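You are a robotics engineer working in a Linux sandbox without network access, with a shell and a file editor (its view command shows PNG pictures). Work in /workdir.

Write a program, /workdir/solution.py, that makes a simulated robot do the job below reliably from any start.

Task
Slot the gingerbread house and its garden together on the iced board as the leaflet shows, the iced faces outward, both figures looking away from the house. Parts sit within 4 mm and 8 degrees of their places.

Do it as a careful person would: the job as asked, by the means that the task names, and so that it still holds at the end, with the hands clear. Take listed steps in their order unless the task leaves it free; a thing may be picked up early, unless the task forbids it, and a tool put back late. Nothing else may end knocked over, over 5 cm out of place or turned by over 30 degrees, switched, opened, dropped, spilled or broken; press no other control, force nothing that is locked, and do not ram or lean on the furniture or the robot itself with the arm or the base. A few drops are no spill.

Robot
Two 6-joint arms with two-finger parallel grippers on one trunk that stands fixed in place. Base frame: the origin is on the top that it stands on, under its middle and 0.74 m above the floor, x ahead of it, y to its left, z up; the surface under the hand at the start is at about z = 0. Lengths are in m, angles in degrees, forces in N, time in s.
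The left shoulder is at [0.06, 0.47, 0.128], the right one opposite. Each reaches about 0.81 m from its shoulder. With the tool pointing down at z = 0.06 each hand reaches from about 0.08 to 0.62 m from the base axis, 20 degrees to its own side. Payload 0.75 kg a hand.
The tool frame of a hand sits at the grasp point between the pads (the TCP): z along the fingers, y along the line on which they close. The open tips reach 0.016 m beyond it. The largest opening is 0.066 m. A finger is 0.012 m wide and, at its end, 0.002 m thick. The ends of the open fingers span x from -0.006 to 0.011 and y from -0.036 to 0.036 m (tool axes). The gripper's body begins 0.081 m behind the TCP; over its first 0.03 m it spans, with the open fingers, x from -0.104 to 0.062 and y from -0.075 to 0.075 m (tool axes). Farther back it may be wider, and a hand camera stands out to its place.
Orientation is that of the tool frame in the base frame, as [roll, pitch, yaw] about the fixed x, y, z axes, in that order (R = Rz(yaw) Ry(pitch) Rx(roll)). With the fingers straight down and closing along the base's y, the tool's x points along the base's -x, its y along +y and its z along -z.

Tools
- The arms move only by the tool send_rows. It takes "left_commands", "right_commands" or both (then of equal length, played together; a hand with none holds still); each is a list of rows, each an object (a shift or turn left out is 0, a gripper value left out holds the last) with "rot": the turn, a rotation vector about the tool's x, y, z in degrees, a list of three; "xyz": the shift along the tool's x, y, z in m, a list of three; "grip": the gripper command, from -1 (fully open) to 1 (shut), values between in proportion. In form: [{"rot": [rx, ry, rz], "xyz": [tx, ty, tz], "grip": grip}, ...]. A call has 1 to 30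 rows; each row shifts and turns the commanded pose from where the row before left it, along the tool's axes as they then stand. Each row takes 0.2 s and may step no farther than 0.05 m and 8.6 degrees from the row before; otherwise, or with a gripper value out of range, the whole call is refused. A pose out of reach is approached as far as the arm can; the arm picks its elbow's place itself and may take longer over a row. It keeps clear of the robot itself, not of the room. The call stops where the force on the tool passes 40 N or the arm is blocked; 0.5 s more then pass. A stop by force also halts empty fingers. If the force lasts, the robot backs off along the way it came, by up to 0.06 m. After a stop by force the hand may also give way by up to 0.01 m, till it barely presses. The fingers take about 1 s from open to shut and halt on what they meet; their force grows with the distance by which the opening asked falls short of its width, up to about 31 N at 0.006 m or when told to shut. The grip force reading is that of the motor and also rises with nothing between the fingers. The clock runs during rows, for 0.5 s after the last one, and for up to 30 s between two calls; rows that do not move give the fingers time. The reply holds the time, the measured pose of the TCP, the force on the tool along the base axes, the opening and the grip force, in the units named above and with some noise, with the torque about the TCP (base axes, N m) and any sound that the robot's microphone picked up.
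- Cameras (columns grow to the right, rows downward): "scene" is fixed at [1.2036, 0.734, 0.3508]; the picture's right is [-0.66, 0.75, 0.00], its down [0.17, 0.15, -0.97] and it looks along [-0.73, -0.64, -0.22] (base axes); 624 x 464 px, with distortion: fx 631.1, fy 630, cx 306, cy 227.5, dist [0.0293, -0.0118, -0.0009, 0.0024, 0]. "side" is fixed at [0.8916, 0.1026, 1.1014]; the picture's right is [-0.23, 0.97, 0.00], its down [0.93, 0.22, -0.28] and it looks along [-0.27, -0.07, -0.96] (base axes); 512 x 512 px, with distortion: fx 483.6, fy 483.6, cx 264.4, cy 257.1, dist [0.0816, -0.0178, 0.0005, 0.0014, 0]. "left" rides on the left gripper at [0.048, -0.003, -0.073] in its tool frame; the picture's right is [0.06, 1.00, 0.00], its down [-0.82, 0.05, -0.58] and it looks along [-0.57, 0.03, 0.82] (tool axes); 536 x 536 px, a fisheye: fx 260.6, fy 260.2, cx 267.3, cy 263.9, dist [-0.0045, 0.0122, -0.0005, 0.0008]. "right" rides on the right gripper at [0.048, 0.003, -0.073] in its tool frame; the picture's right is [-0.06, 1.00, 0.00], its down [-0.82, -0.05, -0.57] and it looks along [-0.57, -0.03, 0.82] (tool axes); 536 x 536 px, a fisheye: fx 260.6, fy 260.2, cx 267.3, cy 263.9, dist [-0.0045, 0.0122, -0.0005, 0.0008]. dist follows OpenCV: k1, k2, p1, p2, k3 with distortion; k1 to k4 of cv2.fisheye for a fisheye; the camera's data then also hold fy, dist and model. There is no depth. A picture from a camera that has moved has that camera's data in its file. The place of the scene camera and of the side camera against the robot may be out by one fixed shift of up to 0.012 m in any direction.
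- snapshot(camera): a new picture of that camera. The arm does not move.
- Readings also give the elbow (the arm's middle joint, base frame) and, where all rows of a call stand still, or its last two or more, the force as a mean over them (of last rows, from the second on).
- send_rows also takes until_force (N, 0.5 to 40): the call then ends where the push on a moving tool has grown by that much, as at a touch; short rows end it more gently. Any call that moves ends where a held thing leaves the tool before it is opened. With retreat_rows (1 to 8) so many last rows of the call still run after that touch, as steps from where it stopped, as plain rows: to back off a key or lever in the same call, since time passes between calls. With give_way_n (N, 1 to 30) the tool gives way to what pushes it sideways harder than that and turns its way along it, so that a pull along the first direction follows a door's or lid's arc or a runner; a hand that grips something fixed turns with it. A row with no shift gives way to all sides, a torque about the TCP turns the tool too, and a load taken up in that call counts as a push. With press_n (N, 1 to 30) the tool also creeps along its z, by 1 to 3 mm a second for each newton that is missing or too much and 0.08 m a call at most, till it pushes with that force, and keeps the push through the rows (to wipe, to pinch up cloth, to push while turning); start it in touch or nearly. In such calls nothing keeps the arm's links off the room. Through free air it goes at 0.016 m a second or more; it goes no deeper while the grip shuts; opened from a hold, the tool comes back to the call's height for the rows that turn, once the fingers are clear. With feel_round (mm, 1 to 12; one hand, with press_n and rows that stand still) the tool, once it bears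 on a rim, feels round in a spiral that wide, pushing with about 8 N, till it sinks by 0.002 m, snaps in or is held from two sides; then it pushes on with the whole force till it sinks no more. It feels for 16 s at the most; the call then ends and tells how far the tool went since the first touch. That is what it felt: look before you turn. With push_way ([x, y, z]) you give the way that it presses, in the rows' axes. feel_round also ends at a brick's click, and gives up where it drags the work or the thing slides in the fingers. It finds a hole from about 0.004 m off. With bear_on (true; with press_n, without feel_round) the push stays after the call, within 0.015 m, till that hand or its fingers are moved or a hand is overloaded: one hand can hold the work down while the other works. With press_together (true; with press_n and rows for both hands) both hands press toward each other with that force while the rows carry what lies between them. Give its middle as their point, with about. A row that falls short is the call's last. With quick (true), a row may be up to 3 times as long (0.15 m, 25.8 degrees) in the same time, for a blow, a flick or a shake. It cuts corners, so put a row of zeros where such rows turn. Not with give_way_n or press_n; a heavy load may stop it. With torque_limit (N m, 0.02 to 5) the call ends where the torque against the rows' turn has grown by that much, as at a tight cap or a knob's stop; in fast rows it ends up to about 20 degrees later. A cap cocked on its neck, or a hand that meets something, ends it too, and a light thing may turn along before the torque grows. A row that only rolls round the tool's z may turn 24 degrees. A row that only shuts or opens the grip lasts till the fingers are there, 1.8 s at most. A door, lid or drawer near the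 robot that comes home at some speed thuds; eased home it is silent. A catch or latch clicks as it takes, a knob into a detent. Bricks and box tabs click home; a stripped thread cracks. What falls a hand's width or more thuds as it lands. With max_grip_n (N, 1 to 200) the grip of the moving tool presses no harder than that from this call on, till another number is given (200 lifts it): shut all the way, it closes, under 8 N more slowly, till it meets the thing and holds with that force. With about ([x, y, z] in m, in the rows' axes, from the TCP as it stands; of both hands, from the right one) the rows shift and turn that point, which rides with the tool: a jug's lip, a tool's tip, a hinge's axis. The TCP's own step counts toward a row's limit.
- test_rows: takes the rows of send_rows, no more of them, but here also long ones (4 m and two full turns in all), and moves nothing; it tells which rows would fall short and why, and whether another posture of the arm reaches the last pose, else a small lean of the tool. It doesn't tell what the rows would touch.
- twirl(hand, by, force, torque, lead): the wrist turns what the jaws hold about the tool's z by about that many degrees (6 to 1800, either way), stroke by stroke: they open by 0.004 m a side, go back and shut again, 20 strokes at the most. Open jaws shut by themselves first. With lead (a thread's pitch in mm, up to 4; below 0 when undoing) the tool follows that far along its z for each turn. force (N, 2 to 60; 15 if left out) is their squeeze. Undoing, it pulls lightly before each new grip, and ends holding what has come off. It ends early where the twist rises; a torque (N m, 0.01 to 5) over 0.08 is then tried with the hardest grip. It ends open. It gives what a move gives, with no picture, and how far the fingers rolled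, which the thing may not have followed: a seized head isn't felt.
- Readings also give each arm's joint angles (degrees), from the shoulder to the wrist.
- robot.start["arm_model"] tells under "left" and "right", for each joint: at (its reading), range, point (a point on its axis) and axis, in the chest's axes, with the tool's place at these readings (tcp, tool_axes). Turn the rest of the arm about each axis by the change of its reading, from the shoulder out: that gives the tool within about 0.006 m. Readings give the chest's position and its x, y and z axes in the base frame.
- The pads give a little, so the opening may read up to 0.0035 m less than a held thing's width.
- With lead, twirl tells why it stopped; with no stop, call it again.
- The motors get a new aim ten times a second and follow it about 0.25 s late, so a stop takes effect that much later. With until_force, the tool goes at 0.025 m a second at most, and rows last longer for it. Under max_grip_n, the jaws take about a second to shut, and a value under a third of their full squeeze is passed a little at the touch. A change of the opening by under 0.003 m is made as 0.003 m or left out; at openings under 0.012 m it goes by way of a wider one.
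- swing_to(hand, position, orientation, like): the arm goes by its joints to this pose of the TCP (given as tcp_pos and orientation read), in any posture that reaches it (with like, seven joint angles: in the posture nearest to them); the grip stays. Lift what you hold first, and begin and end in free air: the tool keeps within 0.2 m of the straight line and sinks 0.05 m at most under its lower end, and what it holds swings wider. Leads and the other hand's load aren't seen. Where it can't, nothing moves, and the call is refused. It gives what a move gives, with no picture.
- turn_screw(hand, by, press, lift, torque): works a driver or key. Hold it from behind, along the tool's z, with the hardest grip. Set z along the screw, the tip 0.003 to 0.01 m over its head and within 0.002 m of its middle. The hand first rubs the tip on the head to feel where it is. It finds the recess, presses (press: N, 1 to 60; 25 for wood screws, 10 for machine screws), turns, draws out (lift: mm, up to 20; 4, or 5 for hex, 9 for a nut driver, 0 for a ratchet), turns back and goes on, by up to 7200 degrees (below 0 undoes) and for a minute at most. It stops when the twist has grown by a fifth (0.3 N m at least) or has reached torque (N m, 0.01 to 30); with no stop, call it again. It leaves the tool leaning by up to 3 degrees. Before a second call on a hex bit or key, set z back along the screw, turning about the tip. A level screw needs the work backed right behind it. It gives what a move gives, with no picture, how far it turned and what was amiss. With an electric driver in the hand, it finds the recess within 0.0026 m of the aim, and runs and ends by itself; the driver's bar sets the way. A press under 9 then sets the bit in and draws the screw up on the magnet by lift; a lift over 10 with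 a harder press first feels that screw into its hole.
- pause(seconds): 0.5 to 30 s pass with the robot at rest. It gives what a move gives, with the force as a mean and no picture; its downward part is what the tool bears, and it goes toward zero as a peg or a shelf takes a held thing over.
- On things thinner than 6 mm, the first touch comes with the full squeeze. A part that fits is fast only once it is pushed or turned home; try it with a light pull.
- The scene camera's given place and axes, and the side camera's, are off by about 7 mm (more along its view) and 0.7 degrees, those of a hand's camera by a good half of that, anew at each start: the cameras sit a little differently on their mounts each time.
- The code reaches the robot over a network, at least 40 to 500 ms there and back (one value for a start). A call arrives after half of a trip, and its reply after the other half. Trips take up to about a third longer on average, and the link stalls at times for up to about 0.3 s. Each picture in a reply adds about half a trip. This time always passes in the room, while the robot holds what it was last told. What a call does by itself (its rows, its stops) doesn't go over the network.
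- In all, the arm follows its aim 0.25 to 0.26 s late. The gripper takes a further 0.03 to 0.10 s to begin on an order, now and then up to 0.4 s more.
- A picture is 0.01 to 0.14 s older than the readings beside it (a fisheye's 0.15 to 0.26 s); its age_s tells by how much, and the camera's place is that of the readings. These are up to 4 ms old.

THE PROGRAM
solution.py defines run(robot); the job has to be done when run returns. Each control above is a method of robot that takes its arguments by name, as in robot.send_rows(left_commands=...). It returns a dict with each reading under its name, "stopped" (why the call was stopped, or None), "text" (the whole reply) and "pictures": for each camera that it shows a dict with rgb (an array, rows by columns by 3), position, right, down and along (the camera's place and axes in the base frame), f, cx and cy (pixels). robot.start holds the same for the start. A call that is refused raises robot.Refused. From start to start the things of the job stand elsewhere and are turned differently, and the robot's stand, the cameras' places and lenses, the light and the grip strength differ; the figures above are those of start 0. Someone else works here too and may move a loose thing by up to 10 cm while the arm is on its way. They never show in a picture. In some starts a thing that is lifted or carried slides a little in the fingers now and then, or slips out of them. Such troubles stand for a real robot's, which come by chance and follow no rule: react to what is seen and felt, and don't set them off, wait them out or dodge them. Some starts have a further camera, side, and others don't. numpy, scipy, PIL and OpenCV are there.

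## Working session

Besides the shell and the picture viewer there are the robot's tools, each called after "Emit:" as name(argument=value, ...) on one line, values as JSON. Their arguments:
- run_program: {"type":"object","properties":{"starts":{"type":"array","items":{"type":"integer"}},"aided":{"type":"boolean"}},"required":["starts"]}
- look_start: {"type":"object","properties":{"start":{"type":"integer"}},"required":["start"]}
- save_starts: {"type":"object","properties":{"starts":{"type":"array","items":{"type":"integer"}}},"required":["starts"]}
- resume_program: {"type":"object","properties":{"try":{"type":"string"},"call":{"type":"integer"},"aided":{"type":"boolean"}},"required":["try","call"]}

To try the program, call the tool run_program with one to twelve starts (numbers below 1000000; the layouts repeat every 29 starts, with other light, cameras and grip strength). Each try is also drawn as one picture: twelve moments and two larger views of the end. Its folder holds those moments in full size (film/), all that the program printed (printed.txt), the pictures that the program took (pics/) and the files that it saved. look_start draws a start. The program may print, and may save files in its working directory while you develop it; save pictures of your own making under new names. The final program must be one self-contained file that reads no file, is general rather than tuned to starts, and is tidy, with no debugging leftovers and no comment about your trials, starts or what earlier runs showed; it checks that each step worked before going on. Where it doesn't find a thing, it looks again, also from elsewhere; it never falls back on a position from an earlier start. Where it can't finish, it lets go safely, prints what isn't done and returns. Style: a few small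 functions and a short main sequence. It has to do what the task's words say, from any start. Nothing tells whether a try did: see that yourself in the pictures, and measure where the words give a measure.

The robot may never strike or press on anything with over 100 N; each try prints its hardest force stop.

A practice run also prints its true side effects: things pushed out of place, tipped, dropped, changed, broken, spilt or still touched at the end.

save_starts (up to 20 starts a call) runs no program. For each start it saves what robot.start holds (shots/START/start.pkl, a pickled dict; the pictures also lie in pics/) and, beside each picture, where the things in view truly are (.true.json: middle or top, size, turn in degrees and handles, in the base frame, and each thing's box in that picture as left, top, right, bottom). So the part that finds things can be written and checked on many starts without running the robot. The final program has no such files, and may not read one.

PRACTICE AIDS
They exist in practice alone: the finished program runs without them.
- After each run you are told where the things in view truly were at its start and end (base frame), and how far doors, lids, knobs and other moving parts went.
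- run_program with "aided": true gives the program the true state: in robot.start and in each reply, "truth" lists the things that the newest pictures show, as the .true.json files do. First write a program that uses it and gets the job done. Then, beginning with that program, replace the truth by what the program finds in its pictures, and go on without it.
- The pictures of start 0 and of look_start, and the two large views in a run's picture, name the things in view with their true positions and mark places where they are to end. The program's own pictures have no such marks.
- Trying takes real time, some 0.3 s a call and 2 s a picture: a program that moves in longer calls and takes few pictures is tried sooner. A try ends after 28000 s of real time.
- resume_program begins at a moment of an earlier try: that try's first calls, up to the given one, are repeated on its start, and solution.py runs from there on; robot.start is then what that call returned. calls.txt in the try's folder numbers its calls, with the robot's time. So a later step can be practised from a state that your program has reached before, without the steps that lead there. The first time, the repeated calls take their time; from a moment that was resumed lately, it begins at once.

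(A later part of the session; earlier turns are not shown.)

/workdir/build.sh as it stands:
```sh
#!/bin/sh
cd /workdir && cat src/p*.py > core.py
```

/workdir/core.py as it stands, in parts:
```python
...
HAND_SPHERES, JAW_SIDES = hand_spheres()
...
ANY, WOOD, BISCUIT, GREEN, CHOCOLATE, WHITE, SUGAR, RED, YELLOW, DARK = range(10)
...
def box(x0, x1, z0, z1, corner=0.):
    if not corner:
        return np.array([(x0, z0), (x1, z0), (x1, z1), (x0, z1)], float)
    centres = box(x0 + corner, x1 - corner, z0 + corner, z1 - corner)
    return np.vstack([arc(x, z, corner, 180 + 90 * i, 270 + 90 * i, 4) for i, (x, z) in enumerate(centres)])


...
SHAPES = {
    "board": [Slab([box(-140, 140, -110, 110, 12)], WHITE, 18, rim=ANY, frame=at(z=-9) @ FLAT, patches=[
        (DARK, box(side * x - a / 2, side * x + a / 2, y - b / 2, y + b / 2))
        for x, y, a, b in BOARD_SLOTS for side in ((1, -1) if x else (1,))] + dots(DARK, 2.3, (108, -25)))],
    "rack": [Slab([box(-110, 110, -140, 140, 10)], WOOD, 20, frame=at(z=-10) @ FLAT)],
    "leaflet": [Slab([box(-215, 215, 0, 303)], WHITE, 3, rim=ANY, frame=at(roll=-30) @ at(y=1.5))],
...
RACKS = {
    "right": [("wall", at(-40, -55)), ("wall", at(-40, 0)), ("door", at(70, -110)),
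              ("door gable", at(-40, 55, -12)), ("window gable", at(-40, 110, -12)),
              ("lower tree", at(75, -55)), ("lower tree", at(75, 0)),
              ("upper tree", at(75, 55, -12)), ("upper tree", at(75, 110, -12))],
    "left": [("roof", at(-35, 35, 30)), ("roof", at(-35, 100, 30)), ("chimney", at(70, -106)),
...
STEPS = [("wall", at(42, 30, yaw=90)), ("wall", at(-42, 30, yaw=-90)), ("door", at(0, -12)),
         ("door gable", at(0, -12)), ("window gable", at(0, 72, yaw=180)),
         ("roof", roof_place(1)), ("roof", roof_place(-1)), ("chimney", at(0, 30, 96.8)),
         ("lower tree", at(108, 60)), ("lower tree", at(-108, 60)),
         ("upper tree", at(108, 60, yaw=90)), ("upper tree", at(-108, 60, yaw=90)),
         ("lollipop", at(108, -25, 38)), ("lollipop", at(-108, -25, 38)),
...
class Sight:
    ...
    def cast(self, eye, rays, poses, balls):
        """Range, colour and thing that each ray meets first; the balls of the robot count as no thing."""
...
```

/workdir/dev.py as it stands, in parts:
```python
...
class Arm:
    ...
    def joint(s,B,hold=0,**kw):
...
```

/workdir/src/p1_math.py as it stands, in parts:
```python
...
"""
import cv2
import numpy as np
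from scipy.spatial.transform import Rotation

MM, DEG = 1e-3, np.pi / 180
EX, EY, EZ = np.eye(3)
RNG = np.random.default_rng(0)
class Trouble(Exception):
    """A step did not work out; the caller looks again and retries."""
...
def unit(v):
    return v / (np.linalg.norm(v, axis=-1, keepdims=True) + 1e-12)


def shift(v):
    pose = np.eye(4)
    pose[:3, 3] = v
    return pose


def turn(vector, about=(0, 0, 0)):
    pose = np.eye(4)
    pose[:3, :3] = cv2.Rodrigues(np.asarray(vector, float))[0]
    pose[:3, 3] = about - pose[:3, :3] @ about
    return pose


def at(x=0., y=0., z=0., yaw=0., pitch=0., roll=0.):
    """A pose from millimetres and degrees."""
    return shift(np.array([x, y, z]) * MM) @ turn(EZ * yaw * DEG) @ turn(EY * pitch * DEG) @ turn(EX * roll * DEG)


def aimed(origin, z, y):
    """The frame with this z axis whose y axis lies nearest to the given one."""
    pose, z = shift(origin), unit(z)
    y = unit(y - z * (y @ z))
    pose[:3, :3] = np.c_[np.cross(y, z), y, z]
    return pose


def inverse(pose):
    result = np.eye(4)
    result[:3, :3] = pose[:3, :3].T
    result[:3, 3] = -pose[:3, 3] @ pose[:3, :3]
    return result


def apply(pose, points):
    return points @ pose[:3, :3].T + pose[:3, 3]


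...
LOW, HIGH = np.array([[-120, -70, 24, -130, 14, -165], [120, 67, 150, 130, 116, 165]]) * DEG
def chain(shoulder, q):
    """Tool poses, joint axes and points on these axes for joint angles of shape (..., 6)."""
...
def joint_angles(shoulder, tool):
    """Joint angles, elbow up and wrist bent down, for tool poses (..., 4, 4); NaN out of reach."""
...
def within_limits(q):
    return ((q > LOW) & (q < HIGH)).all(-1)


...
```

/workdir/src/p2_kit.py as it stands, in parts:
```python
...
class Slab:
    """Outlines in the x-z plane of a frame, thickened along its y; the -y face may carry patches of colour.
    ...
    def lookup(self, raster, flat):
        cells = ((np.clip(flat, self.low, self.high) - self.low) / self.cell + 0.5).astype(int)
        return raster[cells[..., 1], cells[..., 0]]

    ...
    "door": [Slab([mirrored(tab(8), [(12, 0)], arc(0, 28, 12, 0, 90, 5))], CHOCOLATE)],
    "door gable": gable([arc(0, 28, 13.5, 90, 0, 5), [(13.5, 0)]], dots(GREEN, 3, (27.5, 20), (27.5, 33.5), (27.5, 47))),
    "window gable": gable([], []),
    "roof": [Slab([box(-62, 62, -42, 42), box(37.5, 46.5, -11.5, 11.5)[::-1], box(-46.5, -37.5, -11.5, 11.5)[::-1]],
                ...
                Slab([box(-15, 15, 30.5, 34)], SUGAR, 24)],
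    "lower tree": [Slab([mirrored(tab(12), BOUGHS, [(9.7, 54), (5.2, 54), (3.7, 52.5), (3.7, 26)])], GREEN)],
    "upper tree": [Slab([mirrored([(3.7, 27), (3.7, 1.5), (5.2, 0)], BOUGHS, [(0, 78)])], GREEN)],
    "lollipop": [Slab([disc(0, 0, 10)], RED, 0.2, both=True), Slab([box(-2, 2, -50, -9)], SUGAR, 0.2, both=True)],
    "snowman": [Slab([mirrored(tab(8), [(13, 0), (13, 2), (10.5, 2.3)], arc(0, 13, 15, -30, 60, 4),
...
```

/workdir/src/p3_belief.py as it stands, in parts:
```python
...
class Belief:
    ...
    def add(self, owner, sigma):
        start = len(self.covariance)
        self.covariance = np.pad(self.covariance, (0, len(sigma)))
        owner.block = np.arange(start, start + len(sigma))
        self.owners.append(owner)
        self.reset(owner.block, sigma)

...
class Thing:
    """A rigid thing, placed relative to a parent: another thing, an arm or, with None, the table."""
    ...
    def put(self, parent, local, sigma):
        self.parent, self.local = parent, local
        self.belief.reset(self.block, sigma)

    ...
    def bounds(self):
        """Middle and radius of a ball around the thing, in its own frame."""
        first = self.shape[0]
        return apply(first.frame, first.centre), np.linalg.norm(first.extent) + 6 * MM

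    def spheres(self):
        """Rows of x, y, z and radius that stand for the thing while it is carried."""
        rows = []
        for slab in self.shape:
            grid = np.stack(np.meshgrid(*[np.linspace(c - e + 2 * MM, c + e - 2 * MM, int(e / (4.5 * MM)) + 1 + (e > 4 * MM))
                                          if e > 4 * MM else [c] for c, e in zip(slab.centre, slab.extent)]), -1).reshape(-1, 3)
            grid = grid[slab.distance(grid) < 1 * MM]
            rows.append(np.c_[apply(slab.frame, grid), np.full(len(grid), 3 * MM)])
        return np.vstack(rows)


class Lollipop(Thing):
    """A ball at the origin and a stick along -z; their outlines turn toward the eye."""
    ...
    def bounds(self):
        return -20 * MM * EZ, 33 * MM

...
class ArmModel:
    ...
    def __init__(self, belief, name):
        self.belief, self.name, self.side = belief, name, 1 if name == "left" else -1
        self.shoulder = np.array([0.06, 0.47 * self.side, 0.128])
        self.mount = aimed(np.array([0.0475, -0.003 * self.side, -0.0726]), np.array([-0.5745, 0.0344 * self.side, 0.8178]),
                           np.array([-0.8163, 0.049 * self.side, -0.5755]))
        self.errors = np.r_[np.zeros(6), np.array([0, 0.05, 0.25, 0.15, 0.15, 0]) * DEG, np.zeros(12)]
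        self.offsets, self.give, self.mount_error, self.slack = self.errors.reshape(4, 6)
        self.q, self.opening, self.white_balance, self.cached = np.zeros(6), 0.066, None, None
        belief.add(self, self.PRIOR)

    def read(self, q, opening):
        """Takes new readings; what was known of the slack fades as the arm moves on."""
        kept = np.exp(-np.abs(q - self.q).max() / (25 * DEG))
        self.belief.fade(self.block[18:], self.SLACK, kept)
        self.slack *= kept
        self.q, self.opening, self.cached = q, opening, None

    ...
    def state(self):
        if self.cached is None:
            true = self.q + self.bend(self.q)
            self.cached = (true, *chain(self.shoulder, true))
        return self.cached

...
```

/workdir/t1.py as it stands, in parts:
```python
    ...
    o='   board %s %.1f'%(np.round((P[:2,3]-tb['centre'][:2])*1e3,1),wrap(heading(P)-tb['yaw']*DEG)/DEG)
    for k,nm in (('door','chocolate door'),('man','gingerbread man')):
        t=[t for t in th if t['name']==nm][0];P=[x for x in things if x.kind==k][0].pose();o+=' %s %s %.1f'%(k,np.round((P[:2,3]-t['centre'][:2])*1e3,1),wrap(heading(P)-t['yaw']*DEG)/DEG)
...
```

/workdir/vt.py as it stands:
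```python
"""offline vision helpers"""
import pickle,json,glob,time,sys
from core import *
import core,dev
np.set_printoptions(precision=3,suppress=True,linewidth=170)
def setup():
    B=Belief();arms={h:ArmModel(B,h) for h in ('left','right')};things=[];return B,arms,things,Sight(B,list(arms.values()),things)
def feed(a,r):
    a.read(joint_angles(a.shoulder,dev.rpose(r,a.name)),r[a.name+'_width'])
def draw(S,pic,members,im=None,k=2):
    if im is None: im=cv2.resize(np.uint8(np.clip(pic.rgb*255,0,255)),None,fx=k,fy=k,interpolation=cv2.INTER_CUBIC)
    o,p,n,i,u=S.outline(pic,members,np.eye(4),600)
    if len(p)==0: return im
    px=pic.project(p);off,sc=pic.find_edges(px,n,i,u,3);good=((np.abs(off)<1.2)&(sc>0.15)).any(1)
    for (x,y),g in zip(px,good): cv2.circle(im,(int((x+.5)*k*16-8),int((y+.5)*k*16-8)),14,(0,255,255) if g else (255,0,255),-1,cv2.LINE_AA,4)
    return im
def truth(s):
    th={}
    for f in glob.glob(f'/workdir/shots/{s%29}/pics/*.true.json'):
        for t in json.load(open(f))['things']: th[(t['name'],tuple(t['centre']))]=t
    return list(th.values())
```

```bash
cd /workdir && cat > src/p5_plan.py <<'EOF'


# ---------------------------------------------------------------- planning

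def strain(q):
    """Grows as joint angles near their limits or the elbow straightens; infinite beyond the limits."""
    margins = np.minimum((q - LOW) / (np.array([5, 6, 26, 20, 15, 15]) * DEG), (HIGH - q) / (12 * DEG))
    return np.where(within_limits(q), np.sum(np.clip(1 - margins, 0, 1) ** 2, -1), np.inf)


def between(a, b, step):
    return np.linspace(a, b, int(np.abs(b - a).max() / step) + 2)


class Room:
    """Finds ways and viewpoints that keep an arm, with what it carries, clear of everything else."""

    def __init__(self, sight):
        self.sight, self.things = sight, sight.things

    def other(self, arm):
        return next(other for other in self.sight.arms if other is not arm)

    def balls(self, arm, q, opening):
        centres, radii = arm.spheres(q, opening)
        for load in self.things:
            if load.parent is arm:
                tool, rows = chain(arm.shoulder, q)[0] @ load.local, load.spheres()
                centres = np.concatenate([centres, rows[:, :3] @ np.swapaxes(tool[..., :3, :3], -1, -2)
                                          + tool[..., None, :3, 3]], -2)
                radii = np.r_[radii, rows[:, 3]]
        return centres, radii

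    def space(self, centres, radii, ignore=()):
        """The distance of each ball from the table and the things on it, true up to 6 cm."""
        radii = np.broadcast_to(radii, centres.shape[:-1])
        gaps = centres[..., 2] - radii
        for thing in self.things:
            if thing not in ignore and not isinstance(thing.parent, ArmModel):
                pose, (middle, radius) = thing.pose(), thing.bounds()
                near = np.sum((centres - apply(pose, middle)) ** 2, -1) < (radii + radius + np.clip(gaps, 0, 0.06)) ** 2
                if near.any():
                    gaps[near] = np.minimum(gaps[near], thing.distance(pose, centres[near]) - radii[near])
        return gaps

    def apart(self, centres, radii, arm, postures):
        """The distance of sets of balls from an arm in any of its postures, less a margin."""
        theirs, sizes = self.balls(arm, postures, arm.opening)
        ours, few = (radii > 5 * MM) | (np.arange(len(radii)) % 5 == 0), (sizes > 5 * MM) | (np.arange(len(sizes)) % 5 == 0)
        gaps = cdist(centres[:, ours].reshape(-1, 3), theirs[:, few].reshape(-1, 3)) - np.tile(sizes[few], len(postures))
        return (gaps.min(1).reshape(len(centres), -1) - radii[ours]).min(1) - 15 * MM

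    def clearance(self, arm, q):
        centres, radii = self.balls(arm, q, arm.opening)
        other = self.other(arm)
        return np.minimum(self.space(centres, radii).min(1), self.apart(centres, radii, other, other.state()[0][None]))

    def raised(self, arm, q):
        """A posture and the same with the hand higher and nearer to the shoulder."""
        tool = chain(arm.shoulder, q)[0]
        inward = unit((arm.shoulder - tool[:3, 3]) * (1, 1, 0))
        moves = [EZ * up + inward * back for up in (0.03, 0.07, 0.13) for back in (0, 0.03, 0.08)]
        moves += [-tool[:3, 2] * back for back in (0.03, 0.06, 0.1)]
        postures = joint_angles(arm.shoulder, np.array([shift(move) @ tool for move in moves]))
        return [q, *postures[within_limits(postures)]]

    def route(self, arm, start, goal):
        """Postures from start to goal with as wide a berth between them as can be had."""
        ends = np.array([start, goal])
        tight, places = self.clearance(arm, ends), chain(arm.shoulder, ends)[0][:, :3, 3]
        berths = {}

        def berth(a, b):
            key = a.tobytes() + b.tobytes()
            if key not in berths:
                q = between(a, b, 1.2 * DEG)
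                gaps = self.clearance(arm, q)
                away = np.linalg.norm(chain(arm.shoulder, q)[0][:, None, :3, 3] - places, axis=-1)
                berths[key] = np.where(gaps >= (tight - 1.5 * MM + 0.15 * away).min(1), np.inf, gaps).min()
            return berths[key]

        middles = [[]] + [[q] for q in self.raised(arm, (start + goal) / 2)[1::3] + [arm.rest]]
        routes = [[start, first, *middle, last, goal] for first in self.raised(arm, start)
                  for last in self.raised(arm, goal) for middle in middles]
        routes.sort(key=lambda route: np.linalg.norm(np.diff(route, axis=0) * (1, 1.3, 1, 0.4, 0.5, 0.3), axis=1).sum())
        for wanted, tries in ((30 * MM, 150), (15 * MM, 400), (6 * MM, 1000)):
            for route in routes[:tries]:
                legs = list(zip(route, route[1:]))
                if all(berth(a, b) >= wanted for a, b in [legs[0], legs[-1]] + legs[1:-1]):
                    return route
        raise Trouble(f"no free way for the {arm.name} arm")

    def site_costs(self, arm, tools, opening, ignore=(), count=400, bias=0.):
        """How hard it is to put the hand at each of the sets of poses (sets, poses, 4, 4).

        Only the most promising sets are checked for room; the others cost infinitely much.
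        """
        q = joint_angles(arm.shoulder, tools)
        costs = strain(q).max(1) * 3
        ranks = costs + bias + RNG.exponential(0.5, len(costs))
        k = np.argsort(ranks)[:count]
        k = k[np.isfinite(ranks[k])]
        result = np.full(len(costs), np.inf)
        if len(k):
            centres, radii = arm.spheres(q[k], opening)
            gaps = (self.space(centres, radii, ignore) - np.where(radii > 16 * MM, 4 * MM, 0)).min((1, 2))
            result[k] = np.where(gaps > 1.2 * MM, costs[k] + 1.5 * np.clip(1 - gaps / (7 * MM), 0, 1) ** 2, np.inf)
        return result

    def viewpoint(self, arm, points, facing, poses, others, ranges=(0.14, 0.26), avoid=()):
        """The posture from which an arm's camera best sees some points, clear of the other arm's postures."""
        focus, count = points.mean(0), 3000
        azimuth, elevation = RNG.uniform(0, 2 * np.pi, count), RNG.uniform(15, 80, count) * DEG
        toward = -np.c_[np.cos(azimuth) * np.cos(elevation), np.sin(azimuth) * np.cos(elevation), np.sin(elevation)]
        distance = RNG.uniform(*ranges, count)
        across = unit(np.cross(toward, RNG.normal(size=(count, 3))))
        cameras = np.tile(np.eye(4), (count, 1, 1))
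        cameras[:, :3] = np.stack([across, np.cross(toward, across), toward, focus - toward * distance[:, None]], -1)
        q = joint_angles(arm.shoulder, cameras @ at(roll=-20) @ inverse(arm.mount))
        merit = (0.25 + np.abs(toward @ facing)) * (ranges[0] / distance) ** 0.7 / (1 + strain(q))
        merit /= 1 + 0.15 * np.nan_to_num(np.abs(q - arm.q)).max(1)
        for earlier in avoid:
            merit *= np.clip(np.linalg.norm(cameras[:, :3, 3] - earlier, axis=1) / 0.12, 0.1, 1)
        k = np.argsort(-merit)[:min(150, np.count_nonzero(merit))]
        best, other = (0, None), self.other(arm)
        if len(k):
            centres, radii = self.balls(arm, q[k], arm.opening)
            k = k[np.minimum(self.space(centres, radii).min(1), self.apart(centres, radii, other, others)) > 25 * MM]
        for i in k[:30]:
            if merit[i] > best[0]:
                eye = cameras[i, :3, 3]
                balls = [arm.spheres(q[i], arm.opening), other.spheres(others[0], other.opening)]
                ranges = self.sight.cast(eye, unit(points - eye), poses, balls)[0]
                shown = np.mean(ranges > np.linalg.norm(points - eye, axis=1) - 8 * MM)
                best = max(best, (merit[i] * shown ** 2, q[i]), key=lambda entry: entry[0])
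        if best[1] is None:
            raise Trouble(f"no viewpoint for the {arm.name} arm")
        return best[1]


# ---------------------------------------------------------------- grasps

PAD = np.array([(x, 0, 16 - depth) for depth in range(1, 30, 2) for x in range(-14, 20, 2)
                if -2 - 0.384 * depth < x < 8.5 + 0.33 * depth]) * MM


class Grasps:
    """Poses of the tool in a thing's frame that all close on one width, each with what speaks against it."""

    def __init__(self, poses, costs, width):
        self.poses, self.costs, self.width = np.array(poses), np.array(costs), width


def face_grasps(slab, leverage):
    """Grips on the two faces of a slab, from above and from either side."""
    spots = np.stack(np.meshgrid(*[np.arange(c - e - 9 * MM, c + e + 9 * MM, 2.5 * MM) if axis != 1 else [0]
                                   for axis, (c, e) in enumerate(zip(slab.centre, slab.extent))]), -1).reshape(-1, 3)
    poses, costs = [], []
    for lean in np.arange(-75, 76, 7.5) * DEG:
        for side in (-1, 1):
            tool = aimed(np.zeros(3), np.array([np.sin(lean), 0, -np.cos(lean)]), side * EY)
            pads = spots[:, None] + apply(tool, PAD)
            inside = slab.lookup(slab.colours, pads[..., ::2]) > 0
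            area = 4 * inside.sum(1)
            middle = np.sum(pads[..., 0] * inside, 1) / np.maximum(inside.sum(1), 1)
            too_deep = slab.lookup(slab.colours, (spots + apply(tool, np.array([3, 0, -17]) * MM))[:, ::2]) > 0
            for k in np.flatnonzero((area >= 100) & (inside[:, :10].mean(1) > 0.6) & ~too_deep):
                poses.append(slab.frame @ shift(spots[k]) @ tool)
                costs.append(3 * max(0, 1 - area[k] / 380) ** 2 + leverage * abs(middle[k]) + 0.5 * lean ** 2)
    return Grasps(poses, costs, 2 * slab.half)


def ball_grasps():
    """Grips on a lollipop's ball, at some angle to its stick."""
    leans, depths = np.arange(-90, 91, 7.5), (6, 8, 10, 13)
    poses = [at(pitch=lean) @ at(roll=180) @ at(x=-3, z=depth - 16) for lean in leans for depth in depths]
    return Grasps(poses, [0.3 * (lean * DEG) ** 2 + 0.06 * (13 - depth) for lean in leans for depth in depths], 20 * MM)


@functools.cache
def grasps_of(kind):
    if kind == "lollipop":
        return [ball_grasps()]
    if kind == "chimney":
        return [face_grasps(Slab([box(-half, half, 12, 34)], BISCUIT, width, frame=at(yaw=yaw)), 40)
                for half, width, yaw in ((15, 24, 0), (12, 30, 90))]
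    return [face_grasps(SHAPES[kind][0], 12 if kind == "roof" else 35)]


class Joint:
    """How a kind of part goes home: along which of its axes, how far, and how it is tipped to find the opening."""

    def __init__(self, depth, tip=0., foot=0., way=EZ, turns=(0,)):
        self.depth, self.tip, self.foot, self.way, self.turns = depth * MM, tip, foot * MM, way, turns

    def pose(self, place, height, tip=0., aside=0.):
        """The part's pose at a height over its place, tipped about its foot's lower edge and moved aside."""
        edge = np.array([0, -np.sign(tip) * 3 * MM, -self.foot])
        return place @ shift(self.way * height + EY * aside) @ turn(EX * tip * DEG, edge)


TAB = dict(depth=10, tip=11, foot=10)
JOINTS = {"wall": Joint(**TAB), "snowman": Joint(**TAB), "man": Joint(**TAB), "lower tree": Joint(**TAB),
          "door": Joint(**TAB, turns=(0, 180)), "fence": Joint(**TAB, turns=(0, 180)),
          "door gable": Joint(56), "window gable": Joint(56), "upper tree": Joint(54, turns=(0, 180)),
          "roof": Joint(11, way=-EY), "chimney": Joint(4, turns=(0, 180)),
          "lollipop": Joint(12, tip=11, foot=50, turns=range(0, 360, 20))}
BACK, HOVER = shift(-EZ * 0.035), 6 * MM


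class Plan:
    """A way to take a part and set it down: the grasp, the part's pose at either end and the way it is tipped."""

    def __init__(self, cost, arm, grasp, width, start, place, tip):
        self.cost, self.arm, self.grasp, self.width = cost, arm, grasp, width
        self.start, self.place, self.tip = start, place, tip


def plan_move(room, arm, part, places, joint):
    """The cheapest plan that takes a part to one of the places, each given with its own cost."""
    pose, best = part.pose(), Plan(np.inf, arm, *[None] * 5)
    starts = [pose @ at(yaw=roll) for roll in (range(0, 360, 10) if part.kind == "lollipop" else (0,))]
    ends = [(place, tip, cost) for place, cost in places for tip in {joint.tip, -joint.tip}]
    for grasps in grasps_of(part.kind):
        tools = np.array([[start @ grasps.poses, start @ grasps.poses @ BACK, shift(EZ * 0.02) @ start @ grasps.poses]
                          for start in starts]).swapaxes(1, 2)
        stages = np.array([[place @ grasps.poses, place @ grasps.poses @ BACK,
                            joint.pose(place, joint.depth / 2, tip) @ grasps.poses,
                            joint.pose(place, joint.depth + HOVER, tip) @ grasps.poses] for place, tip, _ in ends]).swapaxes(1, 2)
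        extra = np.array([cost for _, _, cost in ends])[:, None]
        reach = 3 * strain(joint_angles(arm.shoulder, stages)).max(2) + extra
        taking = room.site_costs(arm, tools.reshape(-1, 3, 4, 4), grasps.width + 14 * MM, (part,), 1500,
                                 np.tile(grasps.costs + reach.min(0), len(starts))).reshape(len(starts), -1)
        setting = room.site_costs(arm, stages.reshape(-1, 4, 4, 4), grasps.width + 7 * MM, (part,), 1500,
                                  (grasps.costs + taking.min(0) + extra).ravel()).reshape(len(ends), -1) + extra
        costs = grasps.costs + taking.min(0) + setting.min(0)
        k = costs.argmin()
        if costs[k] < best.cost:
            best = Plan(costs[k], arm, grasps.poses[k], grasps.width, starts[taking[:, k].argmin()],
                        *ends[setting[:, k].argmin()][:2])
    return best
EOF
python3 - <<'EOF'
p='/workdir/src/p1_math.py';s=open(p).read()
s=s.replace("import cv2\n","import functools\n\nimport cv2\n").replace("from scipy.spatial.transform","from scipy.spatial.distance import cdist\nfrom scipy.spatial.transform")
open(p,'w').write(s)
p='/workdir/src/p3_belief.py';s=open(p).read()
s=s.replace('''    def spheres(self):
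        """Rows of x, y, z and radius that stand''','''    @functools.cache
    def spheres(self):
        """Rows of x, y, z and radius that stand''')
s=s.replace("        belief.add(self, self.PRIOR)","        self.rest = joint_angles(self.shoulder, at(380, 370 * self.side, 260, yaw=180, roll=180))\n        belief.add(self, self.PRIOR)")
open(p,'w').write(s)
EOF
./build.sh; cat > t6.py <<'EOF'
from vt import *
def world(s,bx=450,by=0,byaw=180,pull=0,leafx=None):
    B,A,things,S=setup();Z=np.zeros(6);th=truth(s)
    for a in A.values(): a.read(a.rest,0.066)
    board=Thing(B,'board',None,at(bx,by,18,yaw=byaw),Z);things.append(board);racks={}
    for h,nm,k in (('right','chocolate door','door'),('left','gingerbread man','man')):
        t=[t for t in th if t['name']==nm][0];loc=[p for kk,p in RACKS[h] if kk==k][0]
        racks[h]=Thing(B,'rack',None,at(t['centre'][0]*1e3,t['centre'][1]*1e3,20,yaw=t['yaw'])@inverse(loc),Z);things.append(racks[h])
        things+=[Thing(B,k,racks[h],p,Z) for k,p in RACKS[h]]
    things.append(Thing(B,'leaflet',None,at(leafx or bx-155,0,0,yaw=90),Z))
    for x in (300,400): things.append(Lollipop(B,'lollipop',None,at(x,560,10,yaw=180,pitch=80.8),Z))
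    return B,A,things,S,board,racks
if __name__=='__main__':
  bx,by,byaw=map(float,sys.argv[1:4])
  for s in map(int,sys.argv[4:]):
    B,A,things,S,board,racks=world(s,bx,by,byaw);R=Room(S);o='';t0=time.time()
    for kind,loc in STEPS:
        j=JOINTS[kind];places=[(board.pose()@loc@at(yaw=t),0.) for t in j.turns]
        parts=[t for t in things if t.kind==kind and t.parent is not board]
        part=parts[0];arm=A['left' if part.pose()[1,3]>0 else 'right'];p=plan_move(R,arm,part,places,j)
        o+=' %s:%.1f'%(kind[:2]+kind[-1],p.cost)+('(%.0f)'%(np.arccos(-p.grasp[2,2])/DEG) if p.cost<99 else '')
        part.put(board,loc,np.zeros(6))
    print(s,'%.0fs'%(time.time()-t0),o,flush=True)
EOF
python3 t6.py 450 0 180 0 1 2 3
```

```text
0 21s  wal:0.0(8) wal:0.1(23) dor:0.7(23) doe:0.3(45) wie:0.0(15) rof:inf rof:inf chy:0.4(38) loe:0.0(0) loe:inf upe:1.5(23) upe:1.9(53) lop:4.0(68) lop:1.6(60) snn:2.0(45) man:inf fee:0.0(8) fee:0.3(15)
1 19s  wal:0.0(8) wal:0.1(23) dor:0.7(23) doe:0.3(45) wie:0.0(15) rof:1.5(45) rof:inf chy:0.8(38) loe:0.0(0) loe:inf upe:1.4(23) upe:2.0(53) lop:4.0(68) lop:1.6(60) snn:inf man:inf fee:0.0(0) fee:0.3(15)
2 17s  wal:0.0(8) wal:0.1(23) dor:3.5(30) doe:0.3(45) wie:0.0(15) rof:1.5(45) rof:inf chy:0.3(38) loe:0.1(8) loe:inf upe:1.2(15) upe:1.9(53) lop:4.0(68) lop:1.6(60) snn:inf man:inf fee:0.0(0) fee:0.3(15)
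3 19s  wal:0.0(8) wal:0.1(23) dor:0.7(23) doe:0.3(45) wie:0.0(15) rof:1.5(45) rof:inf chy:1.0(53) loe:0.0(0) loe:inf upe:1.5(23) upe:1.9(53) lop:4.0(68) lop:1.6(60) snn:1.7(45) man:inf fee:0.0(0) fee:0.3(15)
```

```bash
cd /workdir && cat > t7.py <<'EOF'
from t6 import *
import types
B,A,things,S,board,racks=world(3,450,0,180);R=Room(S)
racks['left'].local=shift((-.04,0,0))@racks['left'].local
DB=[]
class HandOnly:
    def __init__(s,a): s.a=a
for kind,loc in STEPS:
    j=JOINTS[kind];part=[t for t in things if t.kind==kind and t.parent is not board][0];arm=A['left' if part.pose()[1,3]>0 else 'right'];pose=part.pose()
    ST=[];CO=[]
    for g in grasps_of(kind):
        tools=np.array([pose@g.poses,pose@g.poses@BACK,shift(EZ*.02)@pose@g.poses]).swapaxes(0,1)
        if kind=='lollipop': take=np.where((np.abs(np.arccos(-g.poses[:,2,2])/DEG-42)<20),0,np.inf)
        else: take=R.site_costs(arm,tools,g.width+.014,(part,),4000,g.costs)
        k=np.flatnonzero(np.isfinite(take)&(g.costs<3));G=g.poses[k];c0=(g.costs+take)[k]
        for t in j.turns:
          for tip in {j.tip,-j.tip}:
            pl=board.pose()@loc@at(yaw=t);st=np.array([pl@G,pl@G@BACK,j.pose(pl,j.depth/2,tip)@G,j.pose(pl,j.depth+HOVER,tip)@G]).swapaxes(0,1)
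            hand=HAND_SPHERES[:,:3]+np.outer(JAW_SIDES*(g.width+.007)/2,EY);cen=hand@np.swapaxes(st[...,:3,:3],-1,-2)+st[...,None,:3,3];rad=HAND_SPHERES[:,3]
            ign=[x for x in things if x is part or not (x is board or x.parent is board)]
            gaps=(R.space(cen,rad,ign)-np.where(rad>.016,.004,0)).min((1,2));c=np.where(gaps>.0012,c0+1.5*np.clip(1-gaps/.007,0,1)**2,np.inf)
            lean=np.round(np.arctan2(G[:,0,2]+G[:,1,2],-G[:,2,2])/DEG)*10+np.sign(G[:,1,1]+G[:,0,1])
            for u in np.unique(lean):
                kk=np.flatnonzero((lean==u)&np.isfinite(c));kk=kk[np.argsort(c[kk])[:2]];ST+=list(inverse(board.pose())@st[kk]);CO+=list(c[kk])
    DB.append((kind,arm.shoulder,np.array(ST),np.array(CO)));print(kind,len(CO),np.round(min(CO+[99]),1))
    part.put(board,loc,np.zeros(6))
xs=(420,450,480);ys=(-60,-30,0,30,60);yaws=np.arange(0,360,10);C=np.zeros((len(xs),len(ys),len(yaws),18))
for a,x in enumerate(xs):
  for b,y in enumerate(ys):
    for c,w in enumerate(yaws):
      for d,(kind,sh,ST,CO) in enumerate(DB): C[a,b,c,d]=(CO+3*strain(joint_angles(sh,at(x,y,18,yaw=w)@ST)).max(1)).min() if len(CO) else np.inf
pickle.dump((xs,ys,yaws,C),open('w/C.pkl','wb'))
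EOF
time python3 t7.py; cat > t8.py <<'EOF'
from vt import *
xs,ys,yaws,C=pickle.load(open('w/C.pkl','rb'));ex=C-C.min((0,1,2))
print(np.round(C.min((0,1,2)),1))
for name,idx in (('all',range(18)),('house',range(5)),('roof',range(5,8)),('house+roof',range(8)),('trees',range(8,12)),('garden',range(12,18)),('tree+garden',range(8,18))):
    m=np.minimum(ex[...,list(idx)],9).sum(-1);print(name)
    for f in np.argsort(m.ravel())[:4]:
        a,b,c=np.unravel_index(f,m.shape);print('  ',xs[a],ys[b],yaws[c],np.round(np.minimum(ex[a,b,c,list(idx)],9),1))
for a in (1,):
  for d in (5,6,7,8,9,10,11):
    print(STEPS[d][0])
    for b in (0,2,4): print('%4d'%ys[b],''.join('.' if v>9 else str(int(v)) for v in ex[a,b,:,d]))
EOF
python3 t8.py
```

```text
wall 128 0.0
wall 132 0.0
door 112 0.0
door gable 70 0.0
window gable 70 0.0
roof 51 0.0
roof 0 99
chimney 158 0.0
lower tree 48 0.0
lower tree 88 0.0
upper tree 95 1.2
upper tree 96 1.2
lollipop 390 0.0
lollipop 390 0.0
snowman 23 1.6
man 28 1.0
fence 178 0.0
fence 188 0.0
[0.  0.  0.  0.  0.  0.  inf 0.  0.  0.  1.2 1.2 0.  0.  1.6 1.  0.  0. ]
all
   480 -60 30 [9.  0.  0.  0.1 0.1 0.2 nan 0.8 9.  0.  9.  0.  9.  2.4 9.  9.  9.  9. ]
   450 60 310 [0.2 0.6 9.  9.  9.  0.  nan 0.  9.  9.  1.1 9.  9.  0.  9.  0.1 4.4 0. ]
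   450 60 320 [0.3 0.4 9.  9.  9.  0.1 nan 0.  9.  9.  1.5 1.5 9.  0.  9.  0.1 9.  0. ]
   450 60 330 [0.3 0.3 9.  9.  9.  0.  nan 0.  9.  9.  1.9 1.5 9.  0.  9.  0.  9.  0. ]
house
   420 -60 190 [0. 0. 0. 0. 0.]
   420 -60 90 [0. 0. 0. 0. 0.]
   420 -60 180 [0. 0. 0. 0. 0.]
   420 -60 100 [0. 0. 0. 0. 0.]
roof
   480 -60 30 [0.2 nan 0.8]
   450 60 310 [ 0. nan  0.]
   450 60 320 [0.1 nan 0. ]
   450 60 330 [ 0. nan  0.]
house+roof
   480 -60 30 [9.  0.  0.  0.1 0.1 0.2 nan 0.8]
   450 60 310 [0.2 0.6 9.  9.  9.  0.  nan 0. ]
   450 60 320 [0.3 0.4 9.  9.  9.  0.1 nan 0. ]
   450 60 330 [0.3 0.3 9.  9.  9.  0.  nan 0. ]
trees
   450 -60 140 [0. 0. 0. 0.]
   450 -60 150 [0. 0. 0. 0.]
   450 -60 130 [0. 0. 0. 0.]
   450 -30 140 [0. 0. 0. 0.]
garden
   450 60 220 [0. 0. 0. 0. 0. 0.]
   420 60 210 [0. 0. 0. 0. 0. 0.]
   420 60 230 [0. 0. 0. 0. 0. 0.]
   420 60 220 [0. 0. 0. 0. 0. 0.]
tree+garden
   420 -30 180 [0.  0.4 0.  0.  0.  0.3 0.  9.  0.  0.3]
   420 0 170 [0.  0.8 0.  0.  0.  0.7 0.  9.  0.  0.1]
   420 -60 190 [0.  0.2 0.  0.8 0.  0.2 0.  9.  0.  0.7]
   420 -60 180 [0.  0.2 0.  0.  0.  0.4 0.  9.  0.  1.7]
roof
 -60 0000001..............200000000000000
   0 000000003..........40000000000000000
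  60 0000000001........300000000000000000
roof
real	0m50.071s
user	1m11.923s
sys	0m2.323s
/workdir/t8.py:2: RuntimeWarning: invalid value encountered in subtract
  xs,ys,yaws,C=pickle.load(open('w/C.pkl','rb'));ex=C-C.min((0,1,2))
Traceback (most recent call last):
  File "/workdir/t8.py", line 11, in <module>
    for b in (0,2,4): print('%4d'%ys[b],''.join('.' if v>9 else str(int(v)) for v in ex[a,b,:,d]))
                                        ~~~~~~~^^^^^^^^^^^^^^^^^^^^^^^^^^^^^^^^^^^^^^^^^^^^^^^^^^
  File "/workdir/t8.py", line 11, in <genexpr>
    for b in (0,2,4): print('%4d'%ys[b],''.join('.' if v>9 else str(int(v)) for v in ex[a,b,:,d]))
                                                                    ~~~^^^
ValueError: cannot convert float NaN to integer
```

```bash
cd /workdir && python3 - <<'EOF'
p='src/p5_plan.py';s=open(p).read()
i=s.index("    def site_costs(");j=s.index("    def viewpoint(")
s=s[:i]+'''    def rough_costs(self, arm, tools, opening, ignore):
        """A quick lower bound of site_costs, from the joints and a few balls of the hand."""
        costs = 3 * strain(joint_angles(arm.shoulder, tools)).max(-1)
        k = np.isfinite(costs)
        hand = (HAND_SPHERES[:, :3] + np.outer(JAW_SIDES * opening / 2, EY))[OUTERMOST]
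        centres = hand @ np.swapaxes(tools[k][:, 0, :3, :3], -1, -2) + tools[k][:, :1, :3, 3]
        costs[k] += crowding(self.space(centres, HAND_SPHERES[OUTERMOST, 3], ignore).min(1))
        return costs

    def site_costs(self, arm, tools, opening, ignore):
        """How hard it is to put the hand at all poses of a set, for sets of shape (sets, poses, 4, 4)."""
        q = joint_angles(arm.shoulder, tools)
        centres, radii = arm.spheres(np.nan_to_num(q), opening)
        gaps = self.space(centres, radii, ignore) - np.where(radii > 16 * MM, 4 * MM, 0)
        return 3 * strain(q).max(1) + crowding(gaps.min((1, 2)))

'''+s[j:]
s=s.replace('''def between(''','''def crowding(gaps):
    return np.where(gaps > 1.2 * MM, 1.5 * np.clip(1 - gaps / (7 * MM), 0, 1) ** 2, np.inf)


def between(''')
s=s.replace('''class Room:''','''OUTERMOST = [0, 1, 10, 11, 32, 33, 38, 39, 52, 53, 58, 59, 86, 91, 92, 97, 98, 99]


class Room:''')
i=s.index("def plan_move(")
s=s[:i]+'''def plan_move(room, arm, part, places, joint):
    """The cheapest plan that takes a part to one of the places, each given with its own cost."""
    pose, best = part.pose(), Plan(np.inf, arm, *[None] * 5)
    starts = [pose @ at(yaw=roll) for roll in (range(0, 360, 10) if part.kind == "lollipop" else (0,))]
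    ends = [(place, tip, cost) for place, cost in places for tip in {joint.tip, -joint.tip}]
    extra = np.array([cost for _, _, cost in ends])[:, None]
    for grasps in grasps_of(part.kind):
        g, wide, narrow = grasps.poses, grasps.width + 14 * MM, grasps.width + 7 * MM
        taking = np.array([[start @ g, start @ g @ BACK, shift(EZ * 0.02) @ start @ g] for start in starts]).swapaxes(1, 2)
        setting = np.array([[place @ g, place @ g @ BACK, joint.pose(place, joint.depth / 2, tip) @ g,
                             joint.pose(place, joint.depth + HOVER, tip) @ g] for place, tip, _ in ends]).swapaxes(1, 2)
        costs = (room.rough_costs(arm, taking, wide, (part,))[:, None] + grasps.costs
                 + room.rough_costs(arm, setting, narrow, (part,)) + extra)
        costs += RNG.uniform(0, 0.15, costs.shape)
        order = np.argsort(costs, None)[:min(3000, np.isfinite(costs).sum())]
        for batch in range(0, len(order), 100):
            i, j, k = np.unravel_index(order[batch:batch + 100], costs.shape)
            if costs[i[0], j[0], k[0]] > best.cost - 0.1:
                break
            exact = (room.site_costs(arm, taking[i, k], wide, (part,)) + grasps.costs[k]
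                     + room.site_costs(arm, setting[j, k], narrow, (part,)) + extra[j, 0])
            n = exact.argmin()
            if exact[n] < best.cost:
                best = Plan(exact[n], arm, g[k[n]], grasps.width, starts[i[n]], *ends[j[n]][:2])
    return best
'''
s=s.replace("2.5 * MM) if axis","3 * MM) if axis")
open(p,'w').write(s)
s=open('t7.py').read()
s=s.replace("shift((-.04,0,0))","shift((-.075,.02,0))").replace("else: take=R.site_costs(arm,tools,g.width+.014,(part,),4000,g.costs)","else: take=np.concatenate([R.site_costs(arm,tools[i:i+1000],g.width+.014,(part,)) for i in range(0,len(tools),1000)])")
s=s.replace("xs=(420,450,480);ys=(-60,-30,0,30,60);yaws=np.arange(0,360,10)","xs=(400,425,450,475);ys=(-60,-30,0,30,60);yaws=np.arange(100,260,5)")
open('t7.py','w').write(s)
s=open('t8.py').read();s=s[:s.index("for name")]+'''
for a in range(len(xs)):
  for name,idx in (('house+roof',range(8)),('trees',range(8,12)),('garden',range(12,18))):
    print(xs[a],'%-10s'%name,' | '.join(''.join('.' if v>4.9 else str(int(v*2)) for v in ex[a,b][:,list(idx)].max(-1)[6:26]) for b in range(5)))
print(ys,yaws[6:26])
'''
open('t8.py','w').write(s)
EOF
./build.sh; python3 -c "
from core import *
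np.set_printoptions(suppress=True,precision=1,linewidth=200)
print(len(HAND_SPHERES));print([(i,*np.round(r*1e3).astype(int).tolist()) for i,r in enumerate(HAND_SPHERES) if i%2==0 or i>84])"; python3 t7.py >/dev/null; python3 t8.py
```

```text
104
[(0, -1, -1, 15, 1), (2, 1, -1, 15, 1), (4, 2, -1, 15, 1), (6, 4, -1, 15, 1), (8, 6, -1, 15, 1), (10, 8, -1, 15, 1), (12, -2, -2, 12, 2), (14, 1, -2, 12, 2), (16, 3, -2, 12, 2), (18, 6, -2, 12, 2), (20, 8, -2, 12, 2), (22, -2, -3, 8, 3), (24, 1, -3, 8, 3), (26, 5, -3, 8, 3), (28, 8, -3, 8, 3), (30, -3, -4, 5, 4), (32, 1, -4, 5, 4), (34, 5, -4, 5, 4), (36, 9, -4, 5, 4), (38, -3, -5, 0, 5), (40, 3, -5, 0, 5), (42, 9, -5, 0, 5), (44, -4, -6, -7, 6), (46, 3, -6, -7, 6), (48, 10, -6, -7, 6), (50, -5, -8, -14, 8), (52, 2, -8, -14, 8), (54, 10, -8, -14, 8), (56, -6, -10, -22, 10), (58, 2, -10, -22, 10), (60, 11, -10, -22, 10), (62, -8, -12, -31, 12), (64, 2, -12, -31, 12), (66, 12, -12, -31, 12), (68, -9, -15, -41, 15), (70, 2, -15, -41, 15), (72, 13, -15, -41, 15), (74, -12, -16, -52, 16), (76, 1, -16, -52, 16), (78, 15, -16, -52, 16), (80, -12, -16, -64, 16), (82, 1, -16, -64, 16), (84, 15, -16, -64, 16), (85, 15, 16, -64, 16), (86, -14, -66, -91, 19), (87, -14, -40, -91, 19), (88, -14, -13, -91, 19), (89, -14, 13, -91, 19), (90, -14, 40, -91, 19), (91, -14, 66, -91, 19), (92, 18, -66, -91, 19), (93, 18, -40, -91, 19), (94, 18, -13, -91, 19), (95, 18, 13, -91, 19), (96, 18, 40, -91, 19), (97, 18, 66, -91, 19), (98, 54, 0, -86, 17), (99, -80, 0, -116, 35), (100, -45, 0, -116, 35), (101, 0, 0, -128, 43), (102, 0, 0, -165, 43), (103, 0, 0, -200, 43)]
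[0.  0.  0.  0.  0.  0.  1.5 0.  0.  0.  1.2 1.2 0.  0.  1.6 1.1 0.  0. ]
400 house+roof .......645.766655556 | ......6445..2222115. | .....95445..310005.. | .......944..41004... | ..........7.9224....
400 trees      0000000000000116.... | 000000000000112..... | 000000000013448..... | 100000013457........ | .753357.............
400 garden     .................... | ..............532136 | ...........642210001 | .........53221000000 | ......64322110000000
425 house+roof ........64.......... | .......644..43333... | ......95447.52116... | ........856..215.... | .............45.....
425 trees      000000000000117..... | 00000000001234...... | 0000000124458....... | 421012567........... | ....................
425 garden     .................... | ................635. | .............7431002 | ...........532210000 | .........53221000000
450 house+roof .........68......... | ........645..89..... | .......9544..329.... | .........96..47..... | .............6......
450 trees      00000000001238...... | 0000000013457....... | 1000113568.......... | .8458............... | ....................
450 garden     .................... | .................... | ................5314 | .............7432000 | ...........632210000
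475 house+roof .................... | .........64......... | ........9547.6...... | ...........6.9...... | ....................
475 trees      0000000013458....... | 0000013457.......... | 522367.............. | .................... | ....................
475 garden     .................... | .................... | ..................6. | ................5311 | .............8432100
(-60, -30, 0, 30, 60) [130 135 140 145 150 155 160 165 170 175 180 185 190 195 200 205 210 215 220 225]
```

```bash
cd /workdir && python3 - <<'EOF'
p='src/p5_plan.py';s=open(p).read()
s=s.replace("OUTERMOST = [0, 1, 10, 11, 32, 33, 38, 39, 52, 53, 58, 59, 86, 91, 92, 97, 98, 99]","OUTERMOST = [0, 1, 10, 11, 38, 39, 42, 43, 56, 57, 60, 61, 86, 91, 92, 97, 98, 99]")
open(p,'w').write(s)
s=open('t7.py').read()
s=s.replace("DB=[]\n","DB=[]\nif len(sys.argv)>1: STEPS[5],STEPS[6]=STEPS[6],STEPS[5]\n").replace("yaws=np.arange(100,260,5)","yaws=np.arange(0,360,10)").replace("xs=(400,425,450,475);ys=(-60,-30,0,30,60)","xs=(410,440,470);ys=(-60,0,60)")
s=s.replace("    part.put(board,loc","    if kind=='roof': print(sorted({(int(np.round(np.arctan2(*(inverse(loc)@st[0])[[0,2],2]*(1,-1))/DEG)),round(float(c),1)) for st,c in zip(ST,CO)}))\n    part.put(board,loc")
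open('t7.py','w').write(s)
s=open('t8.py').read();s=s[:s.index("for a in")]+'''
for name,idx in (('house',range(5)),('roof1',[5]),('roof2',[6]),('chimney',[7]),('trees',range(8,12)),('lolli',[12,13]),('garden',range(14,18)))[slice(*eval(sys.argv[1]))]:
  for a in range(len(xs)):
    print(xs[a],'%-8s'%name,' | '.join(''.join('.' if v>4.9 else str(int(v*2)) for v in ex[a,b][:,list(idx)].max(-1)) for b in range(3)))
print(' '*12,' | '.join(['0        90       180      270      ']*3))
'''
open('t8.py','w').write(s)
EOF
./build.sh; python3 t7.py | grep '^\['; python3 t8.py 0,9;  python3 t7.py swap | grep '^\['; python3 t8.py 1,3
```

```text
[(-75, 2.6), (-68, 2.4), (-68, 2.8), (-68, 3.0), (-60, 2.2), (-52, 1.5), (-52, 1.9), (-52, 2.0), (-45, 0.8), (-45, 0.9), (-45, 1.0), (-45, 1.1), (-38, 0.4), (-38, 0.5), (-30, 0.2), (-30, 0.3), (-22, 0.1), (-15, 0.0), (-7, 0.0), (0, 0.0), (7, 0.0), (15, 0.0), (23, 0.1), (30, 0.2), (38, 0.4), (38, 0.5), (45, 0.8), (45, 0.9), (45, 1.1), (45, 1.2), (52, 1.5), (52, 1.7), (52, 2.0), (60, 2.9), (60, 3.0), (68, 5.7), (68, 5.8), (68, 6.1)]
[(-75, 3.0), (-75, 3.1), (-68, 2.4), (-60, 2.2), (-60, 2.5), (-60, 2.7), (-52, 1.9), (-52, 2.0), (-45, 1.5), (-45, 1.6), (-37, 1.5), (-37, 1.6), (-37, 1.8), (-37, 1.9)]
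[0.  0.  0.  0.  0.  0.  1.5 0.  0.  0.  1.2 1.2 0.  0.  1.6 1.1 0.  0. ]
410 house    00001.10000000200000002.1000002...50 | 5103....100015..400001....3002...... | ..7......636......942.......4.......
440 house    0001..7000000281000001..500001.....1 | 713.....20027....3000.....611....... | ..........7........6................
470 house    001....100002..400000....2001......4 | .2......6138.....6218......37....... | ....................................
410 roof1    0000001334.......5442100000000000000 | 00000000234.....64310000000000000000 | 000000000146....42100000000000000000
440 roof1    0000002335.......8444210000000000000 | 00000001234......4431000000000000000 | 000000000245....64210000000000000000
470 roof1    0000012345........644421000000000000 | 00000001335......7443100000000000000 | 000000000245.....4421000000000000000
410 roof2    ............200001.200000013........ | ...........1000001.4000000012....... | ..........000000016.0000000012......
440 roof2    .............100017400000014........ | ............0000016.000000013....... | ...........00000004.1000000002......
470 roof2    ..............00013500000016........ | .............000013.100000013....... | ............0000002.3000000012......
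410 chimney  00000000000000000139...9.10000000000 | 000000000000000000000000000000000000 | 000000000000000000000000000000000000
440 chimney  0111111000000000016......91000000000 | 000000000000000000012222210000000000 | 000000000000000000000000000000000000
470 chimney  022222310000000011........4100000000 | 000000000000000000025433441000000000 | 000000000000000000000000000000000000
410 trees    ........2000000000002............... | .........74100000034................ | ..............87....................
440 trees    ........310000000001................ | ..........842000147................. | ....................................
470 trees    ........541000000145................ | ............73147................... | ....................................
410 lolli    ...4..............00000000.......... | ..10015..........00000000005........ | 210000012......710000000000015......
440 lolli    ..................20000001.......... | ...103...........6000000000......... | .3100001........7000000000002.......
470 lolli    ...................0000003.......... | ....19............100000000......... | ..410014.........500000000005.......
410 garden   .................................... | ...................62002............ | .................4210000025.........
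440 garden   .................................... | .....................316............ | ..................62100013..........
470 garden   .................................... | ......................5............. | ....................31002...........
             0        90       180      270       | 0        90       180      270       | 0        90       180      270      
[(-75, 2.6), (-68, 2.4), (-68, 2.8), (-68, 3.0), (-60, 2.2), (-52, 1.5), (-52, 1.9), (-52, 2.0), (-45, 0.8), (-45, 0.9), (-45, 1.0), (-45, 1.1), (-37, 0.4), (-37, 0.5), (-30, 0.2), (-30, 0.3), (-23, 0.1), (-15, 0.0), (-8, 0.0), (0, 0.0), (7, 0.0), (15, 0.0), (23, 0.1), (30, 0.2), (38, 0.4), (38, 0.5), (45, 0.8), (45, 0.9), (45, 1.1), (45, 1.2), (52, 1.5), (52, 1.7), (52, 2.0), (60, 2.9), (60, 3.0), (68, 5.7), (68, 5.8), (68, 6.1)]
[(-75, 3.0), (-75, 3.1), (-68, 2.4), (-60, 2.2), (-60, 2.5), (-60, 2.7), (-52, 1.9), (-52, 2.0), (-45, 1.5), (-45, 1.6), (-38, 1.5), (-38, 1.6), (-38, 1.8), (-38, 1.9)]
[0.  0.  0.  0.  0.  0.  1.5 0.  0.  0.  1.2 1.2 0.  0.  1.6 1.1 0.  0. ]
410 roof1    3100000000000000000000133345.......4 | 10000000000000000000000012334.....63 | 000000000000000000000000001235....51
440 roof1    4200000000000000000001233345.......5 | 20000000000000000000000013335......4 | 100000000000000000000000001334.....3
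470 roof1    4420000000000000000001333347........ | 41000000000000000000000123345......6 | 200000000000000000000000012334.....4
410 roof2    .300000003.....................00001 | 68000000003...................000000 | 380000000014.................3000000
440 roof2    6500000003.....................60001 | 4.000000003....................00000 | 282000000013..................000000
470 roof2    3.00000013......................1001 | 2.200000003....................30000 | 194000000013...................00000
             0        90       180      270       | 0        90       180      270       | 0        90       180      270      
```

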